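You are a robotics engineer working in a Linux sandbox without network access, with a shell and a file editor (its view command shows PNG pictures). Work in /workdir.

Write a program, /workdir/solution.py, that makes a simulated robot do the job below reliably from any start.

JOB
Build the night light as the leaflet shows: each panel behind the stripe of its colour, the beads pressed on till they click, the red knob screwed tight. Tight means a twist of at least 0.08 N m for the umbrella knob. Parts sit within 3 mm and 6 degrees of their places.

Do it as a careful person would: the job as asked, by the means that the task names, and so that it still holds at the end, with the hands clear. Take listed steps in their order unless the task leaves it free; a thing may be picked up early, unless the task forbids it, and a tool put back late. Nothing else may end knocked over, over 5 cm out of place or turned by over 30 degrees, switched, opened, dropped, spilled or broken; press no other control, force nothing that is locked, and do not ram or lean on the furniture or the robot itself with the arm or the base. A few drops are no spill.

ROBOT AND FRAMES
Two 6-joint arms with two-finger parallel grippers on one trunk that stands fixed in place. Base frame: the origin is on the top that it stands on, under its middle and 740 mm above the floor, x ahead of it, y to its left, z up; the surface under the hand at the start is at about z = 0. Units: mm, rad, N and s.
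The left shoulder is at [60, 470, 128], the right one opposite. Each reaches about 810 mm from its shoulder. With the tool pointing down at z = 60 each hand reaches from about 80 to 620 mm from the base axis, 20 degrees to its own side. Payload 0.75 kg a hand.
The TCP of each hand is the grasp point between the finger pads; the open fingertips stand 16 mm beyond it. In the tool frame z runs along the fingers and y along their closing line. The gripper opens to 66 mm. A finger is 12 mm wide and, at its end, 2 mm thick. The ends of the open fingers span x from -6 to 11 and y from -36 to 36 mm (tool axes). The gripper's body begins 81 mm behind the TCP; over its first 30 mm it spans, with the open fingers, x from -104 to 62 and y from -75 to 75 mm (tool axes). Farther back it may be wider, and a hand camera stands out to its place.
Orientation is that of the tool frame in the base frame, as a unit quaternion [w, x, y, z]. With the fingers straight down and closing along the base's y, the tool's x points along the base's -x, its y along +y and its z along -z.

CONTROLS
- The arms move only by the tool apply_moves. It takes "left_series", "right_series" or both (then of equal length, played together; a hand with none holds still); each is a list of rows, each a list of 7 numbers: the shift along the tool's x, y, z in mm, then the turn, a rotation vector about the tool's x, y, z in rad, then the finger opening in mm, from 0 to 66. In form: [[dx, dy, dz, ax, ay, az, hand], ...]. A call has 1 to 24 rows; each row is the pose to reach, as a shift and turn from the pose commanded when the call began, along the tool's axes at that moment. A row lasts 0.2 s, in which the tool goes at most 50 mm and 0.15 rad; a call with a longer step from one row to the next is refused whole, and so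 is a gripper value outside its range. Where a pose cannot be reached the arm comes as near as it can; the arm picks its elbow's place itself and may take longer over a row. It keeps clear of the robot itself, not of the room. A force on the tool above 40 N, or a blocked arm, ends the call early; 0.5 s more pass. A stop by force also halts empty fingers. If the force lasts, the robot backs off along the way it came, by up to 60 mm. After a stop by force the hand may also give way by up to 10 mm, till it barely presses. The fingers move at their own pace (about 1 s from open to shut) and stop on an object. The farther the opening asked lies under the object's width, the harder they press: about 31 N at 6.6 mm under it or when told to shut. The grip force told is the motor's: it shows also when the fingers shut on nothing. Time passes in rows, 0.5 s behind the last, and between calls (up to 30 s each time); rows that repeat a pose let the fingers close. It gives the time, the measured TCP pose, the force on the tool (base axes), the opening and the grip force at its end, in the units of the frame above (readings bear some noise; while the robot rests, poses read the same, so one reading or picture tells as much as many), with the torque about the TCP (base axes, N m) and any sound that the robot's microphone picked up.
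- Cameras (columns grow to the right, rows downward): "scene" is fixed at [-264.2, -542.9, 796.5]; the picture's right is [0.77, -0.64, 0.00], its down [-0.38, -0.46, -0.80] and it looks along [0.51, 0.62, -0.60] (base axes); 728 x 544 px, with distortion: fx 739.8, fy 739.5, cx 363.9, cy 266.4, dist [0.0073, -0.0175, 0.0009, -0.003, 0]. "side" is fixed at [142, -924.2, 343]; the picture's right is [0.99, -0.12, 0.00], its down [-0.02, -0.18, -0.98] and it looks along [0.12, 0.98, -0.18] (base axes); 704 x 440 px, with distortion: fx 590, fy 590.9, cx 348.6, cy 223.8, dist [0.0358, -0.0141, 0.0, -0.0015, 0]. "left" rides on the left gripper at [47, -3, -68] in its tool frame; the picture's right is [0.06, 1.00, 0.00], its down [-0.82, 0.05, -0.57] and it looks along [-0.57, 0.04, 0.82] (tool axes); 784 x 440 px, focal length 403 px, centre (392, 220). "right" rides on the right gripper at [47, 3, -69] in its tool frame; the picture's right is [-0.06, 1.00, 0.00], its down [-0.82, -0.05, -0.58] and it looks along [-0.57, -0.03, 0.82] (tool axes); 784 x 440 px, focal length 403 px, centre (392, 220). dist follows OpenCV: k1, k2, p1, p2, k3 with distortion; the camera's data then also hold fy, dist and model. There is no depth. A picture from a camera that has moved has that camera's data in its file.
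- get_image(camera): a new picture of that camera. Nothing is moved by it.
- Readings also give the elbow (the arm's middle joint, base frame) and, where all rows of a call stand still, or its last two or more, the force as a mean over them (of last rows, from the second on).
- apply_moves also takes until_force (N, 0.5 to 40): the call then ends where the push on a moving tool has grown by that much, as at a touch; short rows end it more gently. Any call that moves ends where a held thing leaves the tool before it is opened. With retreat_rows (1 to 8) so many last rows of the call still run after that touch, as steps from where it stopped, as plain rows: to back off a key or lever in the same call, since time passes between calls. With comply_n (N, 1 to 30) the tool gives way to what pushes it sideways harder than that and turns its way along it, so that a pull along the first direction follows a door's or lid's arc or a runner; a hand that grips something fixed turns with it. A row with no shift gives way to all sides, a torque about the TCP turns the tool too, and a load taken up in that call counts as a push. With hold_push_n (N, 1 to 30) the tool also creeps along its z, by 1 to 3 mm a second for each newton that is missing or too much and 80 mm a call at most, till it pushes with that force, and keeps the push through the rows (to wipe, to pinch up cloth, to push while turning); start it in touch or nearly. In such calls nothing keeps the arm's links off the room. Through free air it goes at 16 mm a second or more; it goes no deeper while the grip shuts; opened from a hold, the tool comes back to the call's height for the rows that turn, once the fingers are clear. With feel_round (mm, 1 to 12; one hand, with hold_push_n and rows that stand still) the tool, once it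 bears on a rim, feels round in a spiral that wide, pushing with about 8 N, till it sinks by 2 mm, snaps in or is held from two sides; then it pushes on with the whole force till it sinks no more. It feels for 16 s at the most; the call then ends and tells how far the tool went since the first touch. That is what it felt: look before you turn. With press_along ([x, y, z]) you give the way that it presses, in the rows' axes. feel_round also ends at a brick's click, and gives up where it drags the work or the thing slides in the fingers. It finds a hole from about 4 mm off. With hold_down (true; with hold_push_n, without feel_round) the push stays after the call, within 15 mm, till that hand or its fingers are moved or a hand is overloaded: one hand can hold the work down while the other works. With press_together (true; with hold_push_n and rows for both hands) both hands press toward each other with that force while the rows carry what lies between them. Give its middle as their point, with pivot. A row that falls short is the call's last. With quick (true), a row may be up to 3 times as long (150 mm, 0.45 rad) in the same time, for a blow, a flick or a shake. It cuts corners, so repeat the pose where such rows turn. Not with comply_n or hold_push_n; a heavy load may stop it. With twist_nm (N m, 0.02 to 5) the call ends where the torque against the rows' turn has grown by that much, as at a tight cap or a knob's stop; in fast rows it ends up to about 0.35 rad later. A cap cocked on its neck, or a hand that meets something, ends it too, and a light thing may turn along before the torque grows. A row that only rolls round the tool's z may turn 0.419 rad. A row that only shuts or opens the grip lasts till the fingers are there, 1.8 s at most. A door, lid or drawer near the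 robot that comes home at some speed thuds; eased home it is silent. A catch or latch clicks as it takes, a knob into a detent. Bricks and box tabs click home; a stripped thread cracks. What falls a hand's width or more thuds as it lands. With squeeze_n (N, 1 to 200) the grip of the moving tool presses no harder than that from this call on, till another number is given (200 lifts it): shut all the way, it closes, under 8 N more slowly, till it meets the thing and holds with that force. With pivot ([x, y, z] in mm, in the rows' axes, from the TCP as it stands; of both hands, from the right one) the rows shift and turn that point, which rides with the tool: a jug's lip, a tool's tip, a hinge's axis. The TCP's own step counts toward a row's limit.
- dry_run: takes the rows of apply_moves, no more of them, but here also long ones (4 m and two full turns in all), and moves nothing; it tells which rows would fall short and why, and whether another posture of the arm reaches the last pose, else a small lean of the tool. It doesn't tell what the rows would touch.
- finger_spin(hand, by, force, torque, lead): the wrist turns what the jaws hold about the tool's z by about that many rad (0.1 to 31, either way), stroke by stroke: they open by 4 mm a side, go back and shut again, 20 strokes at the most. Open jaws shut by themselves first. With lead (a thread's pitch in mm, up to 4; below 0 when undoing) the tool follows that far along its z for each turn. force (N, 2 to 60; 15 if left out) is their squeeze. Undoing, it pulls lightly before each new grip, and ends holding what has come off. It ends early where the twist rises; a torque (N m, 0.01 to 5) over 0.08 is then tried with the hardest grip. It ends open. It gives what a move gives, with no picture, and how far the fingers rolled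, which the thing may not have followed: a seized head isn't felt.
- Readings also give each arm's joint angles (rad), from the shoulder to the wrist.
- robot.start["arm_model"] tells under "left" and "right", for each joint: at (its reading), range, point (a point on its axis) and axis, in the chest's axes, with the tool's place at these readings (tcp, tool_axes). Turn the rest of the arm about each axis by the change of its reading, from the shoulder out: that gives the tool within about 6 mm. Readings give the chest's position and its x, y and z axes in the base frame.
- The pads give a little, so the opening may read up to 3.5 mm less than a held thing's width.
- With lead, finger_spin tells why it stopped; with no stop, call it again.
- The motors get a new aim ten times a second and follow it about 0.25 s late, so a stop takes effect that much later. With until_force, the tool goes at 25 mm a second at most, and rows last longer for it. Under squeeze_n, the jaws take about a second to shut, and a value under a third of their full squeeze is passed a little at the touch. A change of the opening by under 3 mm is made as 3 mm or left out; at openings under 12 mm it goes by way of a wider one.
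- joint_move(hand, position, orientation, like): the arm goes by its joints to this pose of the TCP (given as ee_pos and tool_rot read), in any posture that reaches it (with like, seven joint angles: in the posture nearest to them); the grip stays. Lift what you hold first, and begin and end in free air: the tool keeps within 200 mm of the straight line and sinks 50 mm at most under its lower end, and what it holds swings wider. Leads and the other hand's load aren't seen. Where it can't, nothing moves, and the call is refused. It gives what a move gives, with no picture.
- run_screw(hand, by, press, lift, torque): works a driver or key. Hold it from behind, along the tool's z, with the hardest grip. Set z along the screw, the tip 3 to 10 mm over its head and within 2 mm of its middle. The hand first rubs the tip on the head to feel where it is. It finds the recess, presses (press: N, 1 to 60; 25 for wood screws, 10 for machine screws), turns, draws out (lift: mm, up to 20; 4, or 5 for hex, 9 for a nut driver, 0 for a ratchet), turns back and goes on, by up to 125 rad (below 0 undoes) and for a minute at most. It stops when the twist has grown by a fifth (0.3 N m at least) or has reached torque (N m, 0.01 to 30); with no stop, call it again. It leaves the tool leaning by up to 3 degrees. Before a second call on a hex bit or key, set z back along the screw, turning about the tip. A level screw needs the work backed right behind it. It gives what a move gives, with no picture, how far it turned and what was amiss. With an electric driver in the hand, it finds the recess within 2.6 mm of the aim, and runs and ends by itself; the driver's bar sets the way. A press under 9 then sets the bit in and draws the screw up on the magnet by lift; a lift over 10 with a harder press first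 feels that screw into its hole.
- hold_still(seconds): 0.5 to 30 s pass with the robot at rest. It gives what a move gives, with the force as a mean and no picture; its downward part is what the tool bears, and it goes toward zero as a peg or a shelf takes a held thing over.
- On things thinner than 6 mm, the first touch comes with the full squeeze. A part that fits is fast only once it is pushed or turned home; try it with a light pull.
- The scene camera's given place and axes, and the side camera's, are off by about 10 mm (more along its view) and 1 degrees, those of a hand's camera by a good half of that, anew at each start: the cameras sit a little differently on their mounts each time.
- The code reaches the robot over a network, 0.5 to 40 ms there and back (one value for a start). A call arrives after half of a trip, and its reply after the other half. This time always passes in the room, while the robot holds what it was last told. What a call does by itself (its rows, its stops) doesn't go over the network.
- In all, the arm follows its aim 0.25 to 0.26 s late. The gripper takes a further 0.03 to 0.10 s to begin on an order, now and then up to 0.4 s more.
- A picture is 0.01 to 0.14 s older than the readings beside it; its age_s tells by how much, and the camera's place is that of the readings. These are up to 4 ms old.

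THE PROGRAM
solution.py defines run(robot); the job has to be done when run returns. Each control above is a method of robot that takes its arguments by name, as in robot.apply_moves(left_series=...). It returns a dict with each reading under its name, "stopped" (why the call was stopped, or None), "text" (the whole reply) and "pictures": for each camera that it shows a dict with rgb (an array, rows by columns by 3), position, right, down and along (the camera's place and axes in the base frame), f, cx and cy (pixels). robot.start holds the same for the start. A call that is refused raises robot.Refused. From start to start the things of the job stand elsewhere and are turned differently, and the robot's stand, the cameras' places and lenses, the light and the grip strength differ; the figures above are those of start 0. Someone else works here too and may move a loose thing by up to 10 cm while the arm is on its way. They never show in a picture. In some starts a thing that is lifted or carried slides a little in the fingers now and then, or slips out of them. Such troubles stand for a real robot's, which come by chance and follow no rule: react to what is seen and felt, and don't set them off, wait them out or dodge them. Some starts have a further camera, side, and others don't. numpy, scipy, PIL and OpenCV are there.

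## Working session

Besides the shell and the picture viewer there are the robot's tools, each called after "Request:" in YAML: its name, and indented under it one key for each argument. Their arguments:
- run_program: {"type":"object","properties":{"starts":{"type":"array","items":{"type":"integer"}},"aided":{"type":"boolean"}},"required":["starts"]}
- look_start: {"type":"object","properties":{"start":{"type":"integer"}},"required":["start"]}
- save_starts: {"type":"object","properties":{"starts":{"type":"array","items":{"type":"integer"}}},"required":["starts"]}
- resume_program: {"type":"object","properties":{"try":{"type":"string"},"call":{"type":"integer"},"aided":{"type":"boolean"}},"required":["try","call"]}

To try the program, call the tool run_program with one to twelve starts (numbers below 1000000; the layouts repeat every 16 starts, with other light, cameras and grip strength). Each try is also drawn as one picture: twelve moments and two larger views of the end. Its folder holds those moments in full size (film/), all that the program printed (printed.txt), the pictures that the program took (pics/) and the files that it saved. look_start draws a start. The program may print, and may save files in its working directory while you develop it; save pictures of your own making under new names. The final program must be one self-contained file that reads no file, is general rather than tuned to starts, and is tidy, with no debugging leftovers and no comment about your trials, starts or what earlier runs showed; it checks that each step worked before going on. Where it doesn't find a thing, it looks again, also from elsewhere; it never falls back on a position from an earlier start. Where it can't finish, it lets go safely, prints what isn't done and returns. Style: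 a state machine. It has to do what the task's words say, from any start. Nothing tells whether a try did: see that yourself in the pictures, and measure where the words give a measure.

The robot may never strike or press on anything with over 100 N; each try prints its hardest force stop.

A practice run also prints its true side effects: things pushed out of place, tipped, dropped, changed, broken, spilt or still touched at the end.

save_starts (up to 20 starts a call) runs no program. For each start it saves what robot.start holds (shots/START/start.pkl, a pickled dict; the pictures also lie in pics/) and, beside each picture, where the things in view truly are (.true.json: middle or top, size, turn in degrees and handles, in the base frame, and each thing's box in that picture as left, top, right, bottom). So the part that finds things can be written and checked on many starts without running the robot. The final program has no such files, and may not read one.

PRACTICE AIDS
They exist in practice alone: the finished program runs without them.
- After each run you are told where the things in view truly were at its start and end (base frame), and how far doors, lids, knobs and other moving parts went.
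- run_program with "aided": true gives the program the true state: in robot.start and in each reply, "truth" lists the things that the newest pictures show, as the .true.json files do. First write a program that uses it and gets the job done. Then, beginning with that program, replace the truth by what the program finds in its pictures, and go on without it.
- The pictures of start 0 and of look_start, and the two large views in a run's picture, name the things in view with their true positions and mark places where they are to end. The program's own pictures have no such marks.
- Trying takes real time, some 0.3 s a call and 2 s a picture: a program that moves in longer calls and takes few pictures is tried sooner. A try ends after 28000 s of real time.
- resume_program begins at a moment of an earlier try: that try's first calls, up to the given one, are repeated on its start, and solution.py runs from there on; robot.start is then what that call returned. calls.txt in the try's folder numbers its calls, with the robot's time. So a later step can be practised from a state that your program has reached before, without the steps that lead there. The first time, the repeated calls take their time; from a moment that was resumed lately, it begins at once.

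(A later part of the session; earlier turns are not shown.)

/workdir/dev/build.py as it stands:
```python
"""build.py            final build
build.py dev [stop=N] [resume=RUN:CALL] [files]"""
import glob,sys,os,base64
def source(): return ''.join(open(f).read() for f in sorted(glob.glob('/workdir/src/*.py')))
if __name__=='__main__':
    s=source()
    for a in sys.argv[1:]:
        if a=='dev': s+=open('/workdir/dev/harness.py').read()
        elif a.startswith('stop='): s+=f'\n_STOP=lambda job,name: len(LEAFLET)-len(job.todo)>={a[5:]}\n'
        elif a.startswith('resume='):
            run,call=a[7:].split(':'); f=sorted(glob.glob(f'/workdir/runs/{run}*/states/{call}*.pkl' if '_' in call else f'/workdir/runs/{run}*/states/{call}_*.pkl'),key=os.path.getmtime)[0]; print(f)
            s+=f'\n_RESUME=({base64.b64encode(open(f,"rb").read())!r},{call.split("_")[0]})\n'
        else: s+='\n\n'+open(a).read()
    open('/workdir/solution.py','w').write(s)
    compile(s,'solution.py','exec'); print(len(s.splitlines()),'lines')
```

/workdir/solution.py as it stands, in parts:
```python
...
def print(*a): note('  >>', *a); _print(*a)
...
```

Request:
run_program:
  starts: [155,156,157,158,159,160,161,162,163,164,165,166]

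```text
start 155: the program ran to its end; ended at 773 s after 679 calls; force stops 0; side effects: none; picture: runs/049_start155/film.png
truly, at the start (base frame, mm): battery light middle [137.0, 110.0, 21.0], turned -60.0 degrees; corner post middle [222.0, 315.0, 64.0], turned -90.0 degrees; corner post middle [274.0, 315.0, 64.0], turned -90.0 degrees; corner post middle [326.0, 315.0, 64.0], turned -90.0 degrees; corner post middle [378.0, 315.0, 64.0], turned -90.0 degrees; side panel middle [321.0, 410.0, 48.0], turned -90.0 degrees; side panel middle [237.0, 410.0, 48.0], turned -90.0 degrees; side panel middle [363.0, 410.0, 48.0], turned -90.0 degrees; side panel middle [279.0, 410.0, 48.0], turned -90.0 degrees; roof plate middle [345.0, -11.0, 15.0], turned -16.0 degrees; cap bead middle [156.0, 245.0, 9.0], turned -54.0 degrees; cap bead middle [196.0, 246.0, 9.0], turned -70.0 degrees; cap bead middle [153.0, 181.0, 9.0], turned 96.0 degrees; cap bead middle [208.0, 81.0, 9.0], turned -88.0 degrees; umbrella knob middle [226.0, 28.0, 18.0], turned -80.0 degrees; paint case middle [310.0, -445.0, 26.0], turned -90.0 degrees
truly, at the end (base frame, mm): battery light middle [300.0, 184.0, 26.0], turned -15.0 degrees; corner post middle [342.0, 227.0, 66.0], turned -91.0 degrees; corner post middle [259.0, 228.0, 66.0], turned -92.0 degrees; corner post middle [257.0, 144.0, 66.0], turned -90.0 degrees; corner post middle [341.0, 142.0, 66.0], turned -91.0 degrees; side panel middle [342.0, 185.0, 63.0], turned 89.0 degrees; side panel middle [300.0, 227.0, 63.0], turned -1.0 degrees; side panel middle [299.0, 143.0, 63.0], turned -1.0 degrees; side panel middle [258.0, 186.0, 63.0], turned -91.0 degrees; roof plate middle [299.0, 185.0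, 123.0], turned -1.0 degrees; cap bead middle [258.0, 228.0, 123.0], turned -41.0 degrees; cap bead middle [341.0, 142.0, 123.0], turned -46.0 degrees; cap bead middle [342.0, 227.0, 123.0], turned 124.0 degrees; cap bead middle [257.0, 144.0, 123.0], turned -72.0 degrees; umbrella knob middle [299.0, 185.0, 147.0], turned -58.0 degrees; paint case middle [310.0, -445.0, 26.0], turned -90.0 degrees
bead, take: the part is not between the fingers
The night light is built.
left 0 calls 679 sim 772.8 real 1520

start 156: the program ran to its end; ended at 700 s after 609 calls; force stops 0; side effects: none; picture: runs/049_start156/film.png
truly, at the start (base frame, mm): battery light middle [130.0, 139.0, 21.0], turned -65.0 degrees; corner post middle [222.0, 315.0, 64.0], turned -90.0 degrees; corner post middle [274.0, 315.0, 64.0], turned -90.0 degrees; corner post middle [326.0, 315.0, 64.0], turned -90.0 degrees; corner post middle [378.0, 315.0, 64.0], turned -90.0 degrees; side panel middle [321.0, 410.0, 48.0], turned -90.0 degrees; side panel middle [237.0, 410.0, 48.0], turned -90.0 degrees; side panel middle [363.0, 410.0, 48.0], turned -90.0 degrees; side panel middle [279.0, 410.0, 48.0], turned -90.0 degrees; roof plate middle [348.0, -31.0, 15.0], turned -23.0 degrees; cap bead middle [124.0, 215.0, 9.0], turned -75.0 degrees; cap bead middle [197.0, 207.0, 9.0], turned -105.0 degrees; cap bead middle [189.0, 73.0, 9.0], turned -101.0 degrees; cap bead middle [217.0, 25.0, 9.0], turned -102.0 degrees; umbrella knob middle [155.0, -12.0, 18.0], turned -116.0 degrees; night light base middle [300.0, 185.0, 9.0], turned -90.0 degrees
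truly, at the end (base frame, mm): battery light middle [300.0, 186.0, 26.0], turned -36.0 degrees; corner post middle [343.0, 226.0, 66.0], turned -91.0 degrees; corner post middle [259.0, 228.0, 66.0], turned -89.0 degrees; corner post middle [257.0, 144.0, 66.0], turned -90.0 degrees; corner post middle [341.0, 142.0, 66.0], turned -91.0 degrees; side panel middle [342.0, 184.0, 63.0], turned 89.0 degrees; side panel middle [301.0, 227.0, 63.0], turned -1.0 degrees; side panel middle [300.0, 143.0, 63.0], turned -1.0 degrees; side panel middle [258.0, 186.0, 63.0], turned 89.0 degrees; roof plate middle [300.0, 185.0, 123.0], turned 0.0 degrees; cap bead middle [259.0, 228.0, 123.0], turned -45.0 degrees; cap bead middle [341.0, 142.0, 123.0], turned -91.0 degrees; cap bead middle [257.0, 144.0, 123.0], turned -71.0 degrees; cap bead middle [343.0, 226.0, 123.0], turned -72.0 degrees; umbrella knob middle [300.0, 185.0, 147.0], turned -91.0 degrees; paint case middle [310.0, -445.0, 26.0], turned -90.0 degrees
The night light is built.
left 0 calls 609 sim 700.2 real 1376

start 157: the program ran to its end; ended at 673 s after 600 calls; force stops 0; side effects: none; picture: runs/049_start157/film.png
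truly, at the start (base frame, mm): battery light middle [118.0, 90.0, 21.0], turned -102.0 degrees; corner post middle [222.0, 315.0, 64.0], turned -90.0 degrees; corner post middle [274.0, 315.0, 64.0], turned -90.0 degrees; corner post middle [326.0, 315.0, 64.0], turned -90.0 degrees; corner post middle [378.0, 315.0, 64.0], turned -90.0 degrees; side panel middle [321.0, 410.0, 48.0], turned -90.0 degrees; side panel middle [237.0, 410.0, 48.0], turned -90.0 degrees; side panel middle [363.0, 410.0, 48.0], turned -90.0 degrees; side panel middle [279.0, 410.0, 48.0], turned -90.0 degrees; roof plate middle [334.0, 5.0, 15.0], turned -107.0 degrees; cap bead middle [110.0, 261.0, 9.0], turned 42.0 degrees; cap bead middle [180.0, 282.0, 9.0], turned 27.0 degrees; cap bead middle [156.0, 209.0, 9.0], turned -70.0 degrees; cap bead middle [195.0, 229.0, 9.0], turned -119.0 degrees; umbrella knob middle [199.0, 49.0, 18.0], turned -153.0 degrees; paint case middle [310.0, -445.0, 26.0], turned -90.0 degrees
truly, at the end (base frame, mm): battery light middle [301.0, 185.0, 26.0], turned -72.0 degrees; corner post middle [343.0, 226.0, 66.0], turned -89.0 degrees; corner post middle [258.0, 227.0, 66.0], turned -90.0 degrees; corner post middle [258.0, 143.0, 66.0], turned -90.0 degrees; corner post middle [341.0, 143.0, 66.0], turned -91.0 degrees; side panel middle [301.0, 227.0, 63.0], turned 180.0 degrees; side panel middle [300.0, 143.0, 63.0], turned 0.0 degrees; side panel middle [258.0, 185.0, 63.0], turned -90.0 degrees; roof plate middle [300.0, 185.0, 123.0], turned -90.0 degrees; cap bead middle [343.0, 226.0, 123.0], turned 72.0 degrees; cap bead middle [258.0, 227.0, 123.0], turned 118.0 degrees; cap bead middle [258.0, 143.0, 123.0], turned -82.0 degrees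; cap bead middle [341.0, 143.0, 123.0], turned -120.0 degrees; umbrella knob middle [300.0, 185.0, 147.0], turned -137.0 degrees; paint case middle [310.0, -445.0, 26.0], turned -90.0 degrees; leaflet middle [619.0, -465.0, 133.0], turned -90.0 degrees
green panel, bring: the part has shifted in the fingers
The night light is built.
left 0 calls 600 sim 673.2 real 1330

start 158: the program ran to its end; ended at 688 s after 614 calls; force stops 0; side effects: none; picture: runs/049_start158/film.png
truly, at the start (base frame, mm): battery light middle [164.0, 52.0, 21.0], turned 84.0 degrees; corner post middle [222.0, 315.0, 64.0], turned -90.0 degrees; corner post middle [274.0, 315.0, 64.0], turned -90.0 degrees; corner post middle [326.0, 315.0, 64.0], turned -90.0 degrees; corner post middle [378.0, 315.0, 64.0], turned -90.0 degrees; side panel middle [321.0, 410.0, 48.0], turned -90.0 degrees; side panel middle [237.0, 410.0, 48.0], turned -90.0 degrees; side panel middle [363.0, 410.0, 48.0], turned -90.0 degrees; side panel middle [279.0, 410.0, 48.0], turned -90.0 degrees; roof plate middle [337.0, -57.0, 15.0], turned -115.0 degrees; cap bead middle [133.0, 271.0, 9.0], turned -143.0 degrees; cap bead middle [178.0, 335.0, 9.0], turned -163.0 degrees; cap bead middle [189.0, 254.0, 9.0], turned -42.0 degrees; cap bead middle [263.0, 66.0, 9.0], turned -108.0 degrees; umbrella knob middle [101.0, 82.0, 18.0], turned 8.0 degrees; paint case middle [310.0, -445.0, 26.0], turned -90.0 degrees
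truly, at the end (base frame, mm): battery light middle [300.0, 186.0, 26.0], turned 111.0 degrees; corner post middle [343.0, 226.0, 66.0], turned -90.0 degrees; corner post middle [259.0, 228.0, 66.0], turned -90.0 degrees; corner post middle [257.0, 144.0, 66.0], turned -90.0 degrees; corner post middle [342.0, 142.0, 66.0], turned -90.0 degrees; side panel middle [342.0, 184.0, 63.0], turned 89.0 degrees; side panel middle [301.0, 227.0, 63.0], turned -1.0 degrees; side panel middle [300.0, 143.0, 63.0], turned -1.0 degrees; side panel middle [258.0, 186.0, 63.0], turned -90.0 degrees; roof plate middle [301.0, 185.0, 123.0], turned -91.0 degrees; cap bead middle [343.0, 226.0, 123.0], turned -113.0 degrees; cap bead middle [259.0, 228.0, 123.0], turned 177.0 degrees; cap bead middle [342.0, 142.0, 123.0], turned 29.0 degrees; cap bead middle [257.0, 144.0, 123.0], turned -108.0 degrees; umbrella knob middle [301.0, 185.0, 147.0], turned 74.0 degrees; paint case middle [310.0, -445.0, 26.0], turned -90.0 degrees
blue panel, take: the part has shifted in the fingers
The night light is built.
left 0 calls 614 sim 687.9 real 1409

start 159: the program ran to its end; ended at 709 s after 606 calls; force stops 0; side effects: none; picture: runs/049_start159/film.png
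truly, at the start (base frame, mm): battery light middle [131.0, 175.0, 21.0], turned -53.0 degrees; corner post middle [222.0, 315.0, 64.0], turned -90.0 degrees; corner post middle [274.0, 315.0, 64.0], turned -90.0 degrees; corner post middle [326.0, 315.0, 64.0], turned -90.0 degrees; corner post middle [378.0, 315.0, 64.0], turned -90.0 degrees; side panel middle [321.0, 410.0, 48.0], turned -90.0 degrees; side panel middle [237.0, 410.0, 48.0], turned -90.0 degrees; side panel middle [363.0, 410.0, 48.0], turned -90.0 degrees; side panel middle [279.0, 410.0, 48.0], turned -90.0 degrees; roof plate middle [365.0, -27.0, 15.0], turned 67.0 degrees; cap bead middle [158.0, 304.0, 9.0], turned -77.0 degrees; cap bead middle [186.0, 249.0, 9.0], turned -109.0 degrees; cap bead middle [202.0, 165.0, 9.0], turned -96.0 degrees; cap bead middle [263.0, 81.0, 9.0], turned 7.0 degrees; umbrella knob middle [193.0, 65.0, 18.0], turned 151.0 degrees; paint case middle [310.0, -445.0, 26.0], turned -90.0 degrees
truly, at the end (base frame, mm): battery light middle [300.0, 185.0, 26.0], turned -40.0 degrees; corner post middle [342.0, 227.0, 66.0], turned -91.0 degrees; corner post middle [259.0, 228.0, 66.0], turned -89.0 degrees; corner post middle [258.0, 143.0, 66.0], turned -91.0 degrees; corner post middle [342.0, 143.0, 66.0], turned -90.0 degrees; side panel middle [342.0, 185.0, 63.0], turned 90.0 degrees; side panel middle [301.0, 227.0, 63.0], turned 0.0 degrees; side panel middle [300.0, 143.0, 63.0], turned 0.0 degrees; side panel middle [258.0, 186.0, 63.0], turned -90.0 degrees; roof plate middle [300.0, 185.0, 123.0], turned 90.0 degrees; cap bead middle [342.0, 227.0, 123.0], turned -48.0 degrees; cap bead middle [259.0, 228.0, 123.0], turned -33.0 degrees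; cap bead middle [342.0, 143.0, 123.0], turned -96.0 degrees; cap bead middle [258.0, 143.0, 123.0], turned 20.0 degrees; umbrella knob middle [300.0, 185.0, 147.0], turned -165.0 degrees; paint case middle [310.0, -445.0, 26.0], turned -90.0 degrees
The night light is built.
left 0 calls 606 sim 708.9 real 1354

start 160: the program ran to its end; ended at 723 s after 631 calls; force stops 0; side effects: none; picture: runs/049_start160/film.png
truly, at the start (base frame, mm): battery light middle [147.0, 48.0, 21.0], turned -29.0 degrees; corner post middle [222.0, 315.0, 64.0], turned -90.0 degrees; corner post middle [274.0, 315.0, 64.0], turned -90.0 degrees; corner post middle [326.0, 315.0, 64.0], turned -90.0 degrees; corner post middle [378.0, 315.0, 64.0], turned -90.0 degrees; side panel middle [321.0, 410.0, 48.0], turned -90.0 degrees; side panel middle [237.0, 410.0, 48.0], turned -90.0 degrees; side panel middle [363.0, 410.0, 48.0], turned -90.0 degrees; side panel middle [279.0, 410.0, 48.0], turned -90.0 degrees; roof plate middle [434.0, -50.0, 15.0], turned 43.0 degrees; cap bead middle [99.0, 237.0, 9.0], turned -3.0 degrees; cap bead middle [157.0, 247.0, 9.0], turned -117.0 degrees; cap bead middle [152.0, 171.0, 9.0], turned -55.0 degrees; cap bead middle [269.0, 21.0, 9.0], turned -111.0 degrees; umbrella knob middle [258.0, -86.0, 18.0], turned -98.0 degrees; paint case middle [310.0, -445.0, 26.0], turned -90.0 degrees
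truly, at the end (base frame, mm): battery light middle [300.0, 186.0, 26.0], turned -1.0 degrees; corner post middle [343.0, 226.0, 66.0], turned -91.0 degrees; corner post middle [259.0, 228.0, 66.0], turned -91.0 degrees; corner post middle [257.0, 144.0, 66.0], turned -90.0 degrees; corner post middle [342.0, 142.0, 66.0], turned -90.0 degrees; side panel middle [342.0, 185.0, 63.0], turned 89.0 degrees; side panel middle [301.0, 227.0, 63.0], turned 0.0 degrees; side panel middle [300.0, 143.0, 63.0], turned 0.0 degrees; side panel middle [258.0, 186.0, 63.0], turned -90.0 degrees; roof plate middle [300.0, 186.0, 123.0], turned 89.0 degrees; cap bead middle [343.0, 227.0, 123.0], turned 27.0 degrees; cap bead middle [257.0, 144.0, 123.0], turned -42.0 degrees; cap bead middle [259.0, 228.0, 123.0], turned -25.0 degrees; cap bead middle [342.0, 142.0, 123.0], turned -136.0 degrees; umbrella knob middle [300.0, 186.0, 147.0], turned -76.0 degrees; paint case middle [310.0, -445.0, 26.0], turned -90.0 degrees
The night light is built.
left 0 calls 631 sim 723.2 real 1409

start 161: the program ran to its end; ended at 703 s after 594 calls; force stops 0; side effects: none; picture: runs/049_start161/film.png
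truly, at the start (base frame, mm): battery light middle [105.0, 133.0, 21.0], turned 27.0 degrees; corner post middle [222.0, 315.0, 64.0], turned -90.0 degrees; corner post middle [274.0, 315.0, 64.0], turned -90.0 degrees; corner post middle [326.0, 315.0, 64.0], turned -90.0 degrees; corner post middle [378.0, 315.0, 64.0], turned -90.0 degrees; side panel middle [321.0, 410.0, 48.0], turned -90.0 degrees; side panel middle [237.0, 410.0, 48.0], turned -90.0 degrees; side panel middle [363.0, 410.0, 48.0], turned -90.0 degrees; side panel middle [279.0, 410.0, 48.0], turned -90.0 degrees; roof plate middle [386.0, -17.0, 15.0], turned 90.0 degrees; cap bead middle [155.0, 296.0, 9.0], turned -121.0 degrees; cap bead middle [178.0, 250.0, 9.0], turned 36.0 degrees; cap bead middle [182.0, 87.0, 9.0], turned -100.0 degrees; cap bead middle [165.0, 202.0, 9.0], turned 27.0 degrees; umbrella knob middle [161.0, -38.0, 18.0], turned -102.0 degrees; paint case middle [310.0, -445.0, 26.0], turned -90.0 degrees
truly, at the end (base frame, mm): battery light middle [299.0, 185.0, 26.0], turned 71.0 degrees; corner post middle [342.0, 227.0, 66.0], turned -91.0 degrees; corner post middle [259.0, 228.0, 66.0], turned -91.0 degrees; corner post middle [257.0, 144.0, 66.0], turned -90.0 degrees; corner post middle [342.0, 143.0, 66.0], turned -90.0 degrees; side panel middle [300.0, 227.0, 63.0], turned 0.0 degrees; side panel middle [299.0, 143.0, 63.0], turned 0.0 degrees; side panel middle [258.0, 186.0, 63.0], turned -91.0 degrees; roof plate middle [300.0, 185.0, 123.0], turned 90.0 degrees; cap bead middle [342.0, 227.0, 123.0], turned -93.0 degrees; cap bead middle [342.0, 143.0, 123.0], turned 171.0 degrees; cap bead middle [257.0, 144.0, 123.0], turned -86.0 degrees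; cap bead middle [259.0, 228.0, 123.0], turned 117.0 degrees; umbrella knob middle [300.0, 185.0, 147.0], turned -60.0 degrees; paint case middle [310.0, -445.0, 26.0], turned -90.0 degrees; leaflet middle [619.0, -465.0, 133.0], turned -90.0 degrees
The night light is built.
left 0 calls 594 sim 702.6 real 1345

start 162: the program ran to its end; ended at 690 s after 602 calls; force stops 0; side effects: none; picture: runs/049_start162/film.png
truly, at the start (base frame, mm): battery light middle [209.0, 111.0, 21.0], turned 148.0 degrees; corner post middle [222.0, 365.0, 64.0], turned -90.0 degrees; corner post middle [274.0, 365.0, 64.0], turned -90.0 degrees; corner post middle [326.0, 365.0, 64.0], turned -90.0 degrees; corner post middle [378.0, 365.0, 64.0], turned -90.0 degrees; side panel middle [321.0, 460.0, 48.0], turned -90.0 degrees; side panel middle [237.0, 460.0, 48.0], turned -90.0 degrees; side panel middle [363.0, 460.0, 48.0], turned -90.0 degrees; side panel middle [279.0, 460.0, 48.0], turned -90.0 degrees; roof plate middle [350.0, 13.0, 15.0], turned 24.0 degrees; cap bead middle [127.0, 343.0, 9.0], turned 121.0 degrees; cap bead middle [196.0, 266.0, 9.0], turned -102.0 degrees; cap bead middle [145.0, 197.0, 9.0], turned -96.0 degrees; cap bead middle [140.0, 259.0, 9.0], turned 72.0 degrees; umbrella knob middle [136.0, 40.0, 18.0], turned -103.0 degrees; paint case middle [310.0, -395.0, 26.0], turned -90.0 degrees
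truly, at the end (base frame, mm): battery light middle [300.0, 236.0, 26.0], turned 177.0 degrees; corner post middle [343.0, 276.0, 66.0], turned -91.0 degrees; corner post middle [259.0, 278.0, 66.0], turned -91.0 degrees; corner post middle [257.0, 194.0, 66.0], turned -179.0 degrees; corner post middle [341.0, 192.0, 66.0], turned -91.0 degrees; side panel middle [342.0, 235.0, 63.0], turned 89.0 degrees; side panel middle [301.0, 277.0, 63.0], turned 179.0 degrees; side panel middle [299.0, 193.0, 63.0], turned 179.0 degrees; side panel middle [258.0, 236.0, 63.0], turned -91.0 degrees; roof plate middle [300.0, 235.0, 123.0], turned 0.0 degrees; cap bead middle [257.0, 194.0, 123.0], turned 135.0 degrees; cap bead middle [341.0, 192.0, 123.0], turned -78.0 degrees; cap bead middle [343.0, 276.0, 123.0], turned -52.0 degrees; cap bead middle [259.0, 278.0, 123.0], turned 101.0 degrees; umbrella knob middle [300.0, 235.0, 147.0], turned -61.0 degrees; paint case middle [310.0, -395.0, 26.0], turned -90.0 degrees
The night light is built.
left 0 calls 602 sim 690.2 real 1397

start 163: the program ran to its end; ended at 701 s after 628 calls; force stops 0; side effects: none; picture: runs/049_start163/film.png
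truly, at the start (base frame, mm): battery light middle [137.0, 156.0, 21.0], turned -86.0 degrees; corner post middle [222.0, 315.0, 64.0], turned -90.0 degrees; corner post middle [274.0, 315.0, 64.0], turned -90.0 degrees; corner post middle [326.0, 315.0, 64.0], turned -90.0 degrees; corner post middle [378.0, 315.0, 64.0], turned -90.0 degrees; side panel middle [321.0, 410.0, 48.0], turned -90.0 degrees; side panel middle [237.0, 410.0, 48.0], turned -90.0 degrees; side panel middle [363.0, 410.0, 48.0], turned -90.0 degrees; side panel middle [279.0, 410.0, 48.0], turned -90.0 degrees; roof plate middle [360.0, -39.0, 15.0], turned -38.0 degrees; cap bead middle [138.0, 293.0, 9.0], turned 159.0 degrees; cap bead middle [176.0, 253.0, 9.0], turned -82.0 degrees; cap bead middle [183.0, 148.0, 9.0], turned -63.0 degrees; cap bead middle [184.0, 105.0, 9.0], turned -95.0 degrees; umbrella knob middle [223.0, 37.0, 18.0], turned -109.0 degrees; paint case middle [310.0, -445.0, 26.0], turned -90.0 degrees
truly, at the end (base frame, mm): battery light middle [300.0, 184.0, 26.0], turned -57.0 degrees; corner post middle [342.0, 227.0, 66.0], turned -91.0 degrees; corner post middle [259.0, 228.0, 66.0], turned -91.0 degrees; corner post middle [257.0, 144.0, 66.0], turned -90.0 degrees; corner post middle [342.0, 142.0, 66.0], turned -90.0 degrees; side panel middle [342.0, 185.0, 63.0], turned 90.0 degrees; side panel middle [300.0, 227.0, 63.0], turned 0.0 degrees; side panel middle [300.0, 143.0, 63.0], turned 0.0 degrees; side panel middle [258.0, 186.0, 63.0], turned -91.0 degrees; roof plate middle [300.0, 185.0, 123.0], turned 0.0 degrees; cap bead middle [342.0, 227.0, 123.0], turned -173.0 degrees; cap bead middle [259.0, 228.0, 123.0], turned 8.0 degrees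; cap bead middle [342.0, 142.0, 123.0], turned -3.0 degrees; cap bead middle [257.0, 144.0, 123.0], turned -81.0 degrees; umbrella knob middle [300.0, 185.0, 147.0], turned -88.0 degrees; paint case middle [310.0, -445.0, 26.0], turned -90.0 degrees
post, take: the part has shifted in the fingers
The night light is built.
left 0 calls 628 sim 701.0 real 1377

start 164: the program ran to its end; ended at 673 s after 587 calls; force stops 0; side effects: none; picture: runs/049_start164/film.png
truly, at the start (base frame, mm): battery light middle [107.0, 82.0, 21.0], turned -42.0 degrees; corner post middle [222.0, 315.0, 64.0], turned -90.0 degrees; corner post middle [274.0, 315.0, 64.0], turned -90.0 degrees; corner post middle [326.0, 315.0, 64.0], turned -90.0 degrees; corner post middle [378.0, 315.0, 64.0], turned -90.0 degrees; side panel middle [321.0, 410.0, 48.0], turned -90.0 degrees; side panel middle [237.0, 410.0, 48.0], turned -90.0 degrees; side panel middle [363.0, 410.0, 48.0], turned -90.0 degrees; side panel middle [279.0, 410.0, 48.0], turned -90.0 degrees; roof plate middle [355.0, -53.0, 15.0], turned -103.0 degrees; cap bead middle [162.0, 251.0, 9.0], turned -113.0 degrees; cap bead middle [152.0, 144.0, 9.0], turned 88.0 degrees; cap bead middle [293.0, 78.0, 9.0], turned -87.0 degrees; cap bead middle [177.0, 61.0, 9.0], turned -84.0 degrees; umbrella knob middle [208.0, 6.0, 18.0], turned -100.0 degrees; paint case middle [310.0, -445.0, 26.0], turned -90.0 degrees
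truly, at the end (base frame, mm): battery light middle [301.0, 185.0, 26.0], turned -58.0 degrees; corner post middle [343.0, 227.0, 66.0], turned -90.0 degrees; corner post middle [259.0, 228.0, 66.0], turned -90.0 degrees; corner post middle [257.0, 144.0, 66.0], turned -90.0 degrees; corner post middle [341.0, 142.0, 66.0], turned -91.0 degrees; side panel middle [342.0, 185.0, 63.0], turned 89.0 degrees; side panel middle [301.0, 227.0, 63.0], turned 0.0 degrees; side panel middle [300.0, 143.0, 63.0], turned 0.0 degrees; side panel middle [258.0, 186.0, 63.0], turned -90.0 degrees; roof plate middle [301.0, 186.0, 123.0], turned -91.0 degrees; cap bead middle [257.0, 144.0, 123.0], turned -38.0 degrees; cap bead middle [343.0, 227.0, 123.0], turned 117.0 degrees; cap bead middle [341.0, 143.0, 123.0], turned -85.0 degrees; cap bead middle [259.0, 228.0, 123.0], turned -70.0 degrees; umbrella knob middle [301.0, 186.0, 147.0], turned -76.0 degrees; paint case middle [310.0, -445.0, 26.0], turned -90.0 degrees
The night light is built.
left 0 calls 587 sim 673.0 real 1317

start 165: the program ran to its end; ended at 656 s after 569 calls; force stops 0; side effects: none; picture: runs/049_start165/film.png
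truly, at the start (base frame, mm): battery light middle [142.0, 75.0, 21.0], turned -85.0 degrees; corner post middle [222.0, 315.0, 64.0], turned -90.0 degrees; corner post middle [274.0, 315.0, 64.0], turned -90.0 degrees; corner post middle [326.0, 315.0, 64.0], turned -90.0 degrees; corner post middle [378.0, 315.0, 64.0], turned -90.0 degrees; side panel middle [321.0, 410.0, 48.0], turned -90.0 degrees; side panel middle [237.0, 410.0, 48.0], turned -90.0 degrees; side panel middle [363.0, 410.0, 48.0], turned -90.0 degrees; side panel middle [279.0, 410.0, 48.0], turned -90.0 degrees; roof plate middle [476.0, -53.0, 15.0], turned -103.0 degrees; cap bead middle [138.0, 249.0, 9.0], turned -83.0 degrees; cap bead middle [177.0, 236.0, 9.0], turned -61.0 degrees; cap bead middle [148.0, 165.0, 9.0], turned 156.0 degrees; cap bead middle [268.0, 71.0, 9.0], turned -82.0 degrees; umbrella knob middle [225.0, -12.0, 18.0], turned 126.0 degrees; paint case middle [310.0, -445.0, 26.0], turned -90.0 degrees
truly, at the end (base frame, mm): battery light middle [300.0, 185.0, 26.0], turned -55.0 degrees; corner post middle [343.0, 226.0, 66.0], turned -91.0 degrees; corner post middle [259.0, 228.0, 66.0], turned -89.0 degrees; corner post middle [257.0, 144.0, 66.0], turned -90.0 degrees; corner post middle [341.0, 142.0, 66.0], turned -91.0 degrees; side panel middle [342.0, 184.0, 63.0], turned 89.0 degrees; side panel middle [302.0, 227.0, 63.0], turned 179.0 degrees; side panel middle [300.0, 143.0, 63.0], turned -1.0 degrees; side panel middle [258.0, 185.0, 63.0], turned -91.0 degrees; roof plate middle [301.0, 185.0, 123.0], turned -91.0 degrees; cap bead middle [259.0, 228.0, 123.0], turned -52.0 degrees; cap bead middle [257.0, 144.0, 123.0], turned 12.0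 degrees; cap bead middle [343.0, 226.0, 123.0], turned -176.0 degrees; cap bead middle [341.0, 142.0, 123.0], turned -68.0 degrees; umbrella knob middle [301.0, 185.0, 147.0], turned 148.0 degrees; paint case middle [310.0, -445.0, 26.0], turned -90.0 degrees
The night light is built.
left 0 calls 569 sim 656.4 real 1336

start 166: the program ran to its end; ended at 679 s after 613 calls; force stops 0; side effects: none; picture: runs/049_start166/film.png
truly, at the start (base frame, mm): battery light middle [135.0, 112.0, 21.0], turned -79.0 degrees; corner post middle [222.0, 315.0, 64.0], turned -90.0 degrees; corner post middle [274.0, 315.0, 64.0], turned -90.0 degrees; corner post middle [326.0, 315.0, 64.0], turned -90.0 degrees; corner post middle [378.0, 315.0, 64.0], turned -90.0 degrees; side panel middle [321.0, 410.0, 48.0], turned -90.0 degrees; side panel middle [237.0, 410.0, 48.0], turned -90.0 degrees; side panel middle [363.0, 410.0, 48.0], turned -90.0 degrees; side panel middle [279.0, 410.0, 48.0], turned -90.0 degrees; roof plate middle [313.0, -85.0, 15.0], turned -80.0 degrees; cap bead middle [139.0, 195.0, 9.0], turned 108.0 degrees; cap bead middle [157.0, 231.0, 9.0], turned 12.0 degrees; cap bead middle [294.0, 48.0, 9.0], turned -105.0 degrees; cap bead middle [205.0, 39.0, 9.0], turned -70.0 degrees; umbrella knob middle [144.0, 32.0, 18.0], turned 157.0 degrees; paint case middle [310.0, -445.0, 26.0], turned -90.0 degrees
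truly, at the end (base frame, mm): battery light middle [300.0, 186.0, 26.0], turned -49.0 degrees; corner post middle [343.0, 226.0, 66.0], turned -91.0 degrees; corner post middle [259.0, 228.0, 66.0], turned -91.0 degrees; corner post middle [258.0, 144.0, 66.0], turned -90.0 degrees; corner post middle [342.0, 142.0, 66.0], turned -91.0 degrees; side panel middle [342.0, 185.0, 63.0], turned 90.0 degrees; side panel middle [301.0, 227.0, 63.0], turned -1.0 degrees; side panel middle [300.0, 143.0, 63.0], turned -1.0 degrees; side panel middle [258.0, 186.0, 63.0], turned -91.0 degrees; roof plate middle [301.0, 185.0, 123.0], turned -91.0 degrees; cap bead middle [343.0, 226.0, 123.0], turned 137.0 degrees; cap bead middle [342.0, 142.0, 123.0], turned 87.0 degrees; cap bead middle [258.0, 144.0, 123.0], turned -105.0 degrees; cap bead middle [259.0, 228.0, 123.0], turned -57.0 degrees; umbrella knob middle [301.0, 185.0, 147.0], turned -167.0 degrees; paint case middle [310.0, -445.0, 26.0], turned -90.0 degrees
The night light is built.
left 0 calls 613 sim 679.3 real 1352
```

```bash
cd /workdir; for r in 157 158 163; do echo "#### $r"; grep -n -B14 -A3 ">> .*shifted" runs/049_start$r/trace.txt | cut -c1-170; done; grep -c "seek" runs/049*/trace.txt; grep -h -m1 "^plate" runs/049*/trace.txt | grep -o "('[a-z ]*', None)"; grep -h "fit#.* locate " runs/049*/trace.txt | wc -l
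```

```text
#### 157
511-  move#228 take x2 to [227.5 402.1  82.8] err [-1.09 -0.18  0.6  -0.02 -0.11  0.05] F [-0.1  1.2  2. ] gap 22.8
512-    fit#229 refit green panel v1 s0.93 n136 [ 0.32  0.09  0.29 -0.08 -0.05  0.  ]
513-    fit#231 locate_held green panel v1 s0.77 n136 [ 0.12  0.05  0.11  0.7   0.01 -0.05]
514-    fit#231 locate_held green panel v1 s0.98 n109 [ 0.04 -0.08  0.27  1.16 -0.05  0.01]
515-  move#232 get_clear x2 to [225.9 402.2 104.3] err [-0.43  0.21  1.04  0.18  0.07  0.1 ] F [ 0.7 -1.1 -3.4] gap 2.9
516-    fit#233 locate_held green panel v1 s0.74 n148 [ 0.07 -0.17  0.   -0.09  0.08  0.18]
517-    fit#233 locate_held green panel v1 s0.94 n160 [ 0.06 -0.01  0.02 -0.81  0.07 -0.06]
518-== 233 t=253 real=432 bring green panel 1
519-  move#234 travel x24 to [280.6 232.9 218.8] err [ 1.15  1.17 -0.93  0.14 -0.05  0.22] F [-2.7  3.3 -1.5] gap 2.9 off [  1.22   1.41 120.08]
520-    fit#236 locate_held green panel v1 s0.48 n160 [-0.01  0.09 -0.   -0.32 -0.01 -0.27]
521-    fit#236 locate_held green panel v1 s0.56 n160 [-0.01  0.1  -0.02 -0.4  -0.03 -0.36]
522-    fit#236 locate_held green panel v1 s0.53 n160 [-0.31  0.05  0.12 -0.37  0.2  -0.2 ]
523-    fit#236 locate_held green panel v1 s0.88 n160 [ 0.35 -0.02 -0.99 -0.36  0.08  0.01]
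524-    fit#236 locate_held green panel v1 s0.99 n160 [-0.27 -0.    0.48 -0.39  0.13 -0.04]
525:  >> green panel, bring: the part has shifted in the fingers
526-== 236 t=260 real=441 recover green panel 1
527-  move#238 get_clear x3 to [280.9 232.5 246.3] err [ 0.26 -0.2  -0.54  0.24  0.22  0.02] F [-3.4  1.9 -2.6] gap 2.9
528-    fit#239 locate_held green panel v1 s0.98 n160 [ 0.01 -0.01  0.01  0.   -0.02  0.01]
#### 158
426-== 182 t=199 real=350 take blue panel 0
427-  move#183 take x3 to [329.6 393.1  90. ] err [ 1.53 -0.52  0.88 -0.08  0.11 -0.09] F [0.9 0.3 2.1] gap 23.2
428-    fit#184 refit blue panel v1 s0.98 n111 [-0.01 -0.02  0.01 -0.07 -0.06 -0.02]
429-  move#185 take x3 to [329.6 393.1  83. ] err [ 1.06 -0.19  0.71 -0.08  0.1  -0.18] F [0.6 0.9 2.7] gap 23.2
430-    fit#186 refit blue panel v1 s0.97 n112 [ 0.15  0.01  0.18 -0.07 -0.07 -0.01]
431-    fit#188 locate_held blue panel v1 s0.97 n102 [ 0.15  0.25  0.1  -0.64 -0.02 -0.09]
432-    fit#188 locate_held blue panel v1 s0.96 n103 [ 0.07  0.28  0.3  -0.71 -0.12 -0.09]
433-  move#189 get_clear x2 to [330.6 392.2 104.4] err [ 1.06 -0.04  0.02 -0.12  0.23 -0.15] F [ 0.6  0.7 -4.3] gap 3.6
434-    fit#190 locate_held blue panel v1 s0.26 n140 [ 0.   -0.05  0.   -0.11  0.01  0.27]
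435-    fit#190 locate_held blue panel v1 s0.32 n138 [-0.01 -0.17  0.01  0.77 -0.07 -0.08]
436-    fit#190 locate_held blue panel v1 s0.40 n110 [ 0.99 -0.13  2.1   0.77  2.59  0.01]
437-    fit#190 locate_held blue panel v1 s0.71 n109 [-0.26 -0.09 -0.88  0.77  2.02  0.26]
438-    fit#190 locate_held blue panel v1 s0.88 n107 [ 0.07  0.01  0.01  0.88 -0.3  -0.08]
439-    fit#190 locate_held blue panel v1 s0.91 n106 [-0.08 -0.24 -0.16  0.74  0.15 -0.37]
440:  >> blue panel, take: the part has shifted in the fingers
441-== 190 t=204 real=359 recover blue panel 0
442-  move#192 get_clear x3 to [331.8 392.2 129.8] err [ 0.25 -0.17 -0.91 -0.14  0.09 -0.16] F [ 0.9 -0.5 -3.2] gap 2.9
443-    fit#193 locate_held blue panel v1 s0.76 n104 [-0.03  0.06 -0.01 -0.08  0.01  0.04]
#### 163
294-== 134 t=157 real=281 take post 2
295-  move#135 take x5 to [325.2 315.7  82.6] err [ 0.79 -0.9   0.02 -0.03 -0.24 -0.06] F [ 0.  -0.3  3.4] gap 37.2
296-    fit#136 refit post v1 s0.89 n273 [-0.36  0.09 -0.04  0.09  0.02  0.1 ]
297-  move#137 take x2 to [324.9 315.8  76. ] err [ 0.27 -0.5  -0.47  0.07  0.05 -0.06] F [0.3 0.  3.6] gap 37.2
298-    fit#138 refit post v1 s0.85 n242 [0.15 0.03 0.01 0.05 0.04 0.02]
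299-    fit#140 locate_held post v1 s0.91 n239 [ 0.05 -0.04 -0.02  0.13  0.03 -0.24]
300-    fit#140 locate_held post v1 s0.91 n239 [ 0.06 -0.03 -0.03  0.13  0.04 -0.27]
301-  move#141 get_clear x2 to [323.9 316.   96.8] err [ 1.12  0.86  0.97 -0.04  0.03 -0.01] F [ 0.7  0.1 -4.3] gap 17.4
302-    fit#142 locate_held post v1 s0.33 n249 [ 0.03 -0.07  0.01  0.09 -0.01 -0.01]
303-    fit#142 locate_held post v1 s0.30 n246 [ 0.03  0.15  0.21  0.32 -0.06 -0.51]
304-    fit#142 locate_held post v1 s0.39 n245 [ 0.58 -0.05 -0.42  0.11 -0.37  0.98]
305-    fit#142 locate_held post v1 s0.37 n245 [ 0.57 -0.03 -0.15  0.14  0.31  0.23]
306-    fit#142 locate_held post v1 s0.39 n277 [ 0.26 -0.13  0.23  0.29  1.01  1.1 ]
307-    fit#142 locate_held post v1 s0.89 n287 [ 0.56 -0.02 -0.57  0.13  0.56  0.4 ]
308:  >> post, take: the part has shifted in the fingers
309-== 142 t=162 real=289 recover post 2
310-  move#144 get_clear x3 to [325.1 316.8 123.2] err [-0.39  0.21  0.19  0.03 -0.01 -0.05] F [ 0.9 -0.3 -5. ] gap 17.4
311-    fit#145 locate_held post v1 s0.87 n292 [ 0.01 -0.01 -0.01  0.02  0.03  0.02]
runs/049_start155/trace.txt:1
runs/049_start156/trace.txt:0
runs/049_start157/trace.txt:0
runs/049_start158/trace.txt:0
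runs/049_start159/trace.txt:0
runs/049_start160/trace.txt:0
runs/049_start161/trace.txt:1
runs/049_start162/trace.txt:0
runs/049_start163/trace.txt:0
runs/049_start164/trace.txt:0
runs/049_start165/trace.txt:0
runs/049_start166/trace.txt:0
1796
```

```bash
cd /workdir; python3 dev/build.py; awk 'length>120' solution.py; cat > /tmp/unused.py <<'E'
import ast,re,collections
s=open('/workdir/solution.py').read(); t=ast.parse(s)
defs=set()
for n in ast.walk(t):
    if isinstance(n,(ast.FunctionDef,ast.ClassDef)): defs.add(n.name)
    elif isinstance(n,ast.Name) and isinstance(n.ctx,ast.Store): defs.add(n.id)
    elif isinstance(n,ast.Attribute) and isinstance(n.ctx,ast.Store): defs.add(n.attr)
    elif isinstance(n,ast.arg): defs.add(n.arg)
    elif isinstance(n,ast.alias): defs.add((n.asname or n.name).split('.')[0])
used=set()
for n in ast.walk(t):
    if isinstance(n,ast.Name) and isinstance(n.ctx,ast.Load): used.add(n.id)
    elif isinstance(n,ast.Attribute) and isinstance(n.ctx,ast.Load): used.add(n.attr)
print('unused',sorted(defs-used))
for f in ast.walk(t):
    if isinstance(f,ast.FunctionDef):
        st={n.id for n in ast.walk(f) if isinstance(n,ast.Name) and isinstance(n.ctx,ast.Store)}|{a.arg for a in f.args.args}
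        ld={n.id for n in ast.walk(f) if isinstance(n,ast.Name) and isinstance(n.ctx,ast.Load)}
        if st-ld-{'_','self'}: print(f.name,st-ld)
E
python3 /tmp/unused.py; grep -n -i "open(\|truth\|trial\|debug\|start [0-9]" solution.py; cat src/10_geometry.py | sed -n 1,40p; cat src/40_arm.py src/45_calibration.py src/47_motion.py
```

```text
2016 lines
unused ['_', '__init__', 'row', 'run']
spot_plate {'row'}
"""Builds the night light with the left arm: light, posts, panels, roof, beads and knob, in the leaflet's order.

The arm's readings are some degrees off, so the program first calibrates arm and hand camera on views of the
night light's base. Parts are then found by colour and placed by fitting their edges in the hand camera's
pictures: on the table, between the fingers, and in their seats. The state machine is the class Job, at the end.
Lengths are in mm and angles in rad; a pose is a 4 x 4 matrix in the base frame unless said otherwise.
"""
import collections
import contextlib
import copy
import dataclasses
import functools
import heapq
import itertools
import re

import cv2
import numpy as np
from scipy.spatial import ConvexHull
from scipy.spatial.transform import Rotation

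# ---------------------------------------------------------------- geometry

X, Y, Z = np.eye(3)
DEG = np.pi / 180
QUARTER = np.pi / 2


def rot(vector):
    return cv2.Rodrigues(np.asarray(vector, float))[0]


def pose(place=(0, 0, 0), turn=(0, 0, 0)):
    """A 4 x 4 pose from a place and a rotation vector or matrix."""
    result = np.eye(4)
    result[:3, :3] = turn if np.ndim(turn) == 2 else rot(turn)
    result[:3, 3] = place
    return result




# --------------------------------------------------------------------- arm

JOINTS = [0, 1, 3, 4, 5, 6]


class Chain:
    """The six turning joints of an arm, as the robot describes them."""

    def __init__(self, model, chest):
        self.zero = np.array(model['at'])[JOINTS]
        self.limits = np.array(model['range'])[JOINTS].T
        self.points = carry(chest, np.array(model['point'])[JOINTS])
        self.axes = unit(np.array(model['axis'])[JOINTS]) @ chest[:3, :3].T
        u, _, v = np.linalg.svd(np.array(model['tool_axes']).T)
        self.tool = chest @ pose(model['tcp'], u @ v)

    def links(self, angles):
        """The tool's pose and each joint's point and axis."""
        frame, points, axes = np.eye(4), [], []
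        for point, axis, angle in zip(self.points, self.axes, angles - self.zero):
            points.append(carry(frame, point))
            axes.append(frame[:3, :3] @ axis)
            turn = rot(axis * angle)
            frame = frame @ pose(point - turn @ point, turn)
        return frame @ self.tool, np.array(points), np.array(axes)

    def forward(self, angles):
        return self.links(angles)[0]

    def solve(self, goal, angles):
        """The joint angles for goal, starting from angles; None if there are none nearby."""
        for _ in range(30):
            frame, points, axes = self.links(angles)
            turn = untwist(goal @ inv(frame))[3:]
            error = np.r_[goal[:3, 3] - frame[:3, 3], turn * 200]
            if norm(error) < 0.003:
                return angles
            slopes = np.c_[np.cross(axes, frame[:3, 3] - points), axes * 200].T
            step = np.linalg.solve(slopes.T @ slopes + np.eye(6), slopes.T @ error)
            angles = angles + step * min(1, 0.4 / np.abs(step).max())
        return None

    def torques(self, angles, force):
        """The torque at each joint (N m) that makes the tool push with a force."""
        frame, points, axes = self.links(angles)
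        return np.cross(axes, frame[:3, 3] - points) @ force / 1000

    def weight(self, angles):
        """Roughly the torque of the arm's own weight at each joint (N m)."""
        frame, points, axes = self.links(angles)
        ends = [points[1], points[2], points[4], frame[:3, 3]]
        torque = np.zeros(6)
        for k, count in enumerate((2, 4, 6)):
            levers = ((ends[k] + ends[k + 1]) / 2 - points[:count]) / 1000
            torque[:count] += (axes[:count] * np.cross(levers, -8.6 * Z)).sum(1)
        return torque


class Calibration:
    """What the motors' readings miss: joint offsets, the camera's seat, the table's slope."""

    SPREAD = np.r_[[0.03] * 6, [7.0] * 3, [0.015] * 3, 4.0, 0.012, 0.012, 30.0, 30.0, 0.2]

    def __init__(self, chain, mount):
        self.chain, self.told_mount = chain, mount
        self.fingers = np.eye(4)
        self.take(np.zeros(15))

    def take(self, values):
        self.offsets = values[:6].copy()
        self.mount = self.told_mount @ twist(values[6:12])
        self.world = pose(Z * values[12], (values[13], values[14], 0))

    def hand(self, angles):
        return self.world @ self.chain.forward(angles + self.offsets) @ self.fingers

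    def camera(self, angles):
        return self.world @ self.chain.forward(angles + self.offsets) @ self.mount

    def angles(self, hand, near):
        angles = self.chain.solve(inv(self.world) @ hand @ inv(self.fingers), near + self.offsets)
        return None if angles is None else angles - self.offsets

    def solve(self, sightings, plate):
        """Fit everything to sightings of the plate: (joint angles, its Fit in the camera).

        Returns the plate's pose and each sighting's misfit in standard deviations.
        """
        scales = []
        for _, seen in sightings:
            to_camera = adjoint(seen.pose)
            doubt = to_camera @ np.linalg.inv(seen.information) @ to_camera.T
            doubt += np.diag([0.15] * 3 + [0.0004] * 3) ** 2
            scales.append(np.linalg.cholesky(np.linalg.inv(doubt)).T)

        def plate_at(values):
            return upright((*(plate[:2, 3] + values[15:17]), PLATE_TOP), yaw_of(plate) + values[17])

        def errors(scaled):
            values = scaled * self.SPREAD
            self.take(values)
            back = inv(plate_at(values))
            rows = [scale @ untwist(seen.pose @ back @ self.camera(angles))
                    for (angles, seen), scale in zip(sightings, scales)]
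            return np.r_[np.concatenate(rows), scaled]

        scaled = np.zeros(len(self.SPREAD))
        for _ in range(4):
            now = errors(scaled)
            slopes = np.array([(errors(scaled + step) - now) / 0.01 for step in np.eye(len(scaled)) * 0.01])
            scaled -= np.linalg.lstsq(slopes.T, now, rcond=None)[0]
        misfits = errors(scaled)[:-len(scaled)].reshape(-1, 6)
        return plate_at(scaled * self.SPREAD), np.sqrt((misfits ** 2).mean(1))


class Friction:
    """How far each soft joint trails its command, learned from the moves made so far."""

    def __init__(self):
        usual = [[0, 0, 3, 0], [-2.6, -2, 1.7, 1.75], [-9.2, 0, 7.6, 0.3],
                 [0, -1.2, 3.6, 0.15], [1, -0.7, 4, 0.1], [1, 0, 3.6, 0]]
        self.values = np.array(usual) / 1000
        self.doubt = np.tile(np.diag([1.5, 0.4, 1, 0.2]) ** 2 / 1e6, (6, 1, 1))

    @staticmethod
    def terms(torque, ways):
        return np.c_[np.ones(6), torque, ways, ways * np.abs(torque)]

    def lag(self, torque, ways):
        return (self.terms(torque, ways) * self.values).sum(1)

    def learn(self, torque, ways, lag, moved):
        for joint, terms in enumerate(self.terms(torque, ways)):
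            surprise = lag[joint] - terms @ self.values[joint]
            if moved[joint] and abs(surprise) < 0.02:
                pull = self.doubt[joint] @ terms
                gain = pull / (terms @ pull + 0.002 ** 2)
                self.values[joint] += gain * surprise
                self.doubt[joint] += np.diag([0.15, 0, 0.1, 0]) ** 2 / 1e6 - np.outer(gain, pull)


class Trouble(Exception):
    """A step did not go as it should."""


class Arm:
    """One arm, moved and read in true coordinates."""

    WALL_GAP = 113.0
    GIVE = np.array([2.4, 2.4, 2.4, 12, 12, 12]) / 1000     # of each joint, rad per N m

    def __init__(self, robot, side):
        start = robot.start
        self.robot, self.side = robot, side
        chest = pose(start['chest position'], np.array(start['chest axes']).T)
        self.chain = Chain(start['arm_model'][side], chest)
        self.shoulder = self.chain.points[1]
        self.friction = Friction()
        self.reply = start
        self.mounts = [inv(self.told_pose()) @ camera_pose(start['pictures'][side])]
        self.calibration = Calibration(self.chain, self.mounts[0])
        self.opening = OPEN
        self.command = None
        self.sounds = []
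        self.take(start)

    # What the arm tells.

    def reading(self, name):
        return np.array(self.reply[f'{self.side}_{name}'], float)

    def told_pose(self):
        return pose(self.reading('ee_pos'), Rotation.from_quat(np.roll(self.reading('tool_rot'), -1)).as_matrix())

    def take(self, reply):
        """Note the readings of a reply."""
        self.reply = reply
        rough = self.reading('joint angles')[JOINTS]
        exact = self.chain.solve(self.told_pose(), rough)
        self.angles = rough if exact is None else exact
        self.gap = float(self.reading('finger_gap'))
        self.listen(reply)
        fell_short = 'out of reach' in reply['text']
        self.stopped = reply.get('stopped') or ('the arm cannot get there' if fell_short else None)
        if fell_short or 'commanded pose is now the measured' in reply['text']:
            self.command = self.told_pose()

    def listen(self, reply):
        self.sounds += re.findall('snap|pop|crack|thud', str(reply.get('heard')))

    @property
    def hand(self):
        return self.calibration.hand(self.angles)

    def angles_at(self, view):
        angles = self.chain.solve(view.told @ inv(self.calibration.told_mount), self.angles)
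        return self.angles if angles is None else angles

    def look(self):
        """A picture of the hand's camera, placed where it truly was."""
        reply = self.robot.get_image(camera=self.side)
        self.listen(reply)
        view = View(reply['pictures'][self.side])
        self.mounts.append(inv(self.told_pose()) @ view.told)
        self.angles = self.angles_at(view)
        return self.place_view(view, self.angles)

    def place_view(self, view, angles):
        view.hand = self.calibration.hand(angles)
        view.camera = self.calibration.camera(angles)
        view.blockers = fingers_at(view.hand, self.gap)
        return view

    # Where the arm can go.

    def polar(self, hand):
        """A hand's pose as seen from the shoulder: radius, bearing, height, tilt and spin."""
        dx, dy = hand[:2, 3] - self.shoulder[:2]
        bearing = np.arctan2(dy, dx)
        turn = rot(-Z * bearing) @ hand[:3, :3] @ hand_pose(0)[:3, :3]
        tilt = unit(np.cross(Z, turn[:, 2])) * lean_of(turn)
        return np.r_[np.hypot(dx, dy), bearing, hand[2, 3], tilt[:2], yaw_of(rot(-tilt) @ turn)]

    def from_polar(self, values):
        radius, bearing, z, roll, pitch, spin = values
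        return upright((*self.shoulder[:2], 0), bearing) @ hand_pose((radius, 0, z), spin, (roll, pitch, 0))

    def allows(self, angles):
        """Whether the joints are within their ranges, and the arm is clear of the wall beside it."""
        low, high = self.chain.limits
        swing = angles[0] * np.sign(self.shoulder[1])
        heel = (300 * np.sin(-angles[1]) + 20) * np.sin(swing) + 35 * np.cos(swing)
        return (low + 0.04 < angles).all() and (angles < high - 0.04).all() and angles[2] > 0.5 and heel < self.WALL_GAP

    def posture(self, hand):
        """The joint angles for a pose, or None if the arm cannot get there."""
        _, bearing, *_, spin = self.polar(hand)
        angles = self.calibration.angles(hand, np.array([-bearing, 0.2, 1.8, 0, 1.1, spin]))
        return angles if angles is not None and self.allows(angles) else None

    def eased(self, hand, leans=(4, -4, 8, -8, 14, -14)):
        """The pose, leant in or out by so many degrees if the arm cannot get there otherwise."""
        options = (self.from_polar(self.polar(hand) + [0, 0, 0, 0, lean * DEG, 0]) for lean in (0, *leans))
        return next((option for option in options if self.posture(option) is not None), hand)

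    def backed(self, hand, by):
        return self.eased(hand @ pose(-Z * by))

    def way_to(self, start, goal, stride):
        """Poses from start to goal, a row apart, slower toward the end."""
        first, last = self.polar(start), self.polar(goal)
        change = last - first
        length = norm(change[:3] * [1, max(first[0], last[0]), 1])
        turn = norm(np.r_[change[3:5], max(abs(change[5]), abs(change[5] + change[1]))])
        count = int(np.ceil(max(length / stride, turn / 0.13, 1)))
        stops = np.arange(1, count + 1) / count
        if length / count > 12 or turn / count > 0.05:
            stops = np.r_[stops[:-1], 1 - 0.3 / count, 1]
        return [self.from_polar(first + stop * (last - first)) for stop in stops]

    # Moving.

    def jump(self, goal):
        """Go by the joints; afterwards the commanded pose is known exactly."""
        angles = self.posture(goal)
        if angles is None:
            raise Trouble('a pose is out of reach')
        ways = np.sign(angles - self.angles)
        command = self.chain.forward(angles + self.friction.lag(self.chain.weight(angles), ways))
        quaternion = np.roll(Rotation.from_matrix(command[:3, :3]).as_quat(), 1)
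        reply = self.robot.joint_move(hand=self.side, position=command[:3, 3].tolist(),
                                      orientation=quaternion.tolist(), like=np.insert(angles, 2, 0).tolist())
        self.command = command
        self.take(reply)

    def play(self, commands, **stop):
        """Send commanded poses as rows; returns why the call was stopped, if it was."""
        for first in range(0, len(commands), 24):
            lot = commands[first:first + 24]
            rows = [[*untwist(inv(self.command) @ command).tolist(), float(self.opening)] for command in lot]
            reply = self.robot.apply_moves(**{f'{self.side}_series': rows}, **stop)
            self.command = lot[-1]
            self.take(reply)
            if self.stopped:
                return self.stopped
        return None

    def move(self, *goals, stride=36.0, **how):
        starts = [self.hand, *goals]
        return self.follow(*[self.way_to(start, goal, stride) for start, goal in zip(starts, goals)], **how)

    def follow(self, *paths, opening=None, push=0.0):
        """Go along the paths with the joints' sag and friction made up for, bearing down with push N."""
        self.opening = self.opening if opening is None else opening
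        commands, angles = [], self.angles
        for path in paths:
            for hand in path:
                ahead = self.calibration.angles(hand, angles)
                if ahead is None:
                    raise Trouble('a move leads out of reach')
                strain = self.GIVE * self.chain.torques(ahead, -Z * push)
                ways = np.clip((ahead + strain - angles) * len(path) / 0.0008, -1, 1)
                lag = self.friction.lag(self.chain.weight(ahead), ways) + strain
                commands += self.rows_to(commands[-1] if commands else self.command, self.chain.forward(ahead + lag))
                angles = ahead
        before = self.angles
        stopped = self.play(commands)
        if not (stopped or push):
            moved = (self.angles - before) * ways > 0.004
            self.friction.learn(self.chain.weight(angles), ways, angles + lag - self.angles, moved)
        return stopped

    @staticmethod
    def rows_to(start, end):
        step = untwist(inv(start) @ end)
        count = int(max(norm(step[:3]) / 49, norm(step[3:]) / 0.147)) + 1
        return [start @ twist(step * (k + 1) / count) for k in range(count)]

    def grip(self, opening):
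        self.opening = opening
        self.play([self.command])

    def roll(self, by, **stop):
        """Turn the hand about its axis by the wrist alone, within its range; slowly if a stop is asked for."""
        low, high = self.chain.limits[:, 5]
        by = np.clip(by, self.angles[5] - high + 0.2, self.angles[5] - low - 0.2)
        count = 24 if stop else int(abs(by) / 0.4) + 1
        return self.play([self.command @ pose(turn=Z * by * (k + 1) / count) for k in range(count)], **stop)
```

```bash
cd /workdir; cp -r src keep/src_050; cp solution.py keep/solution_050.py
```

```text
(no output)
```

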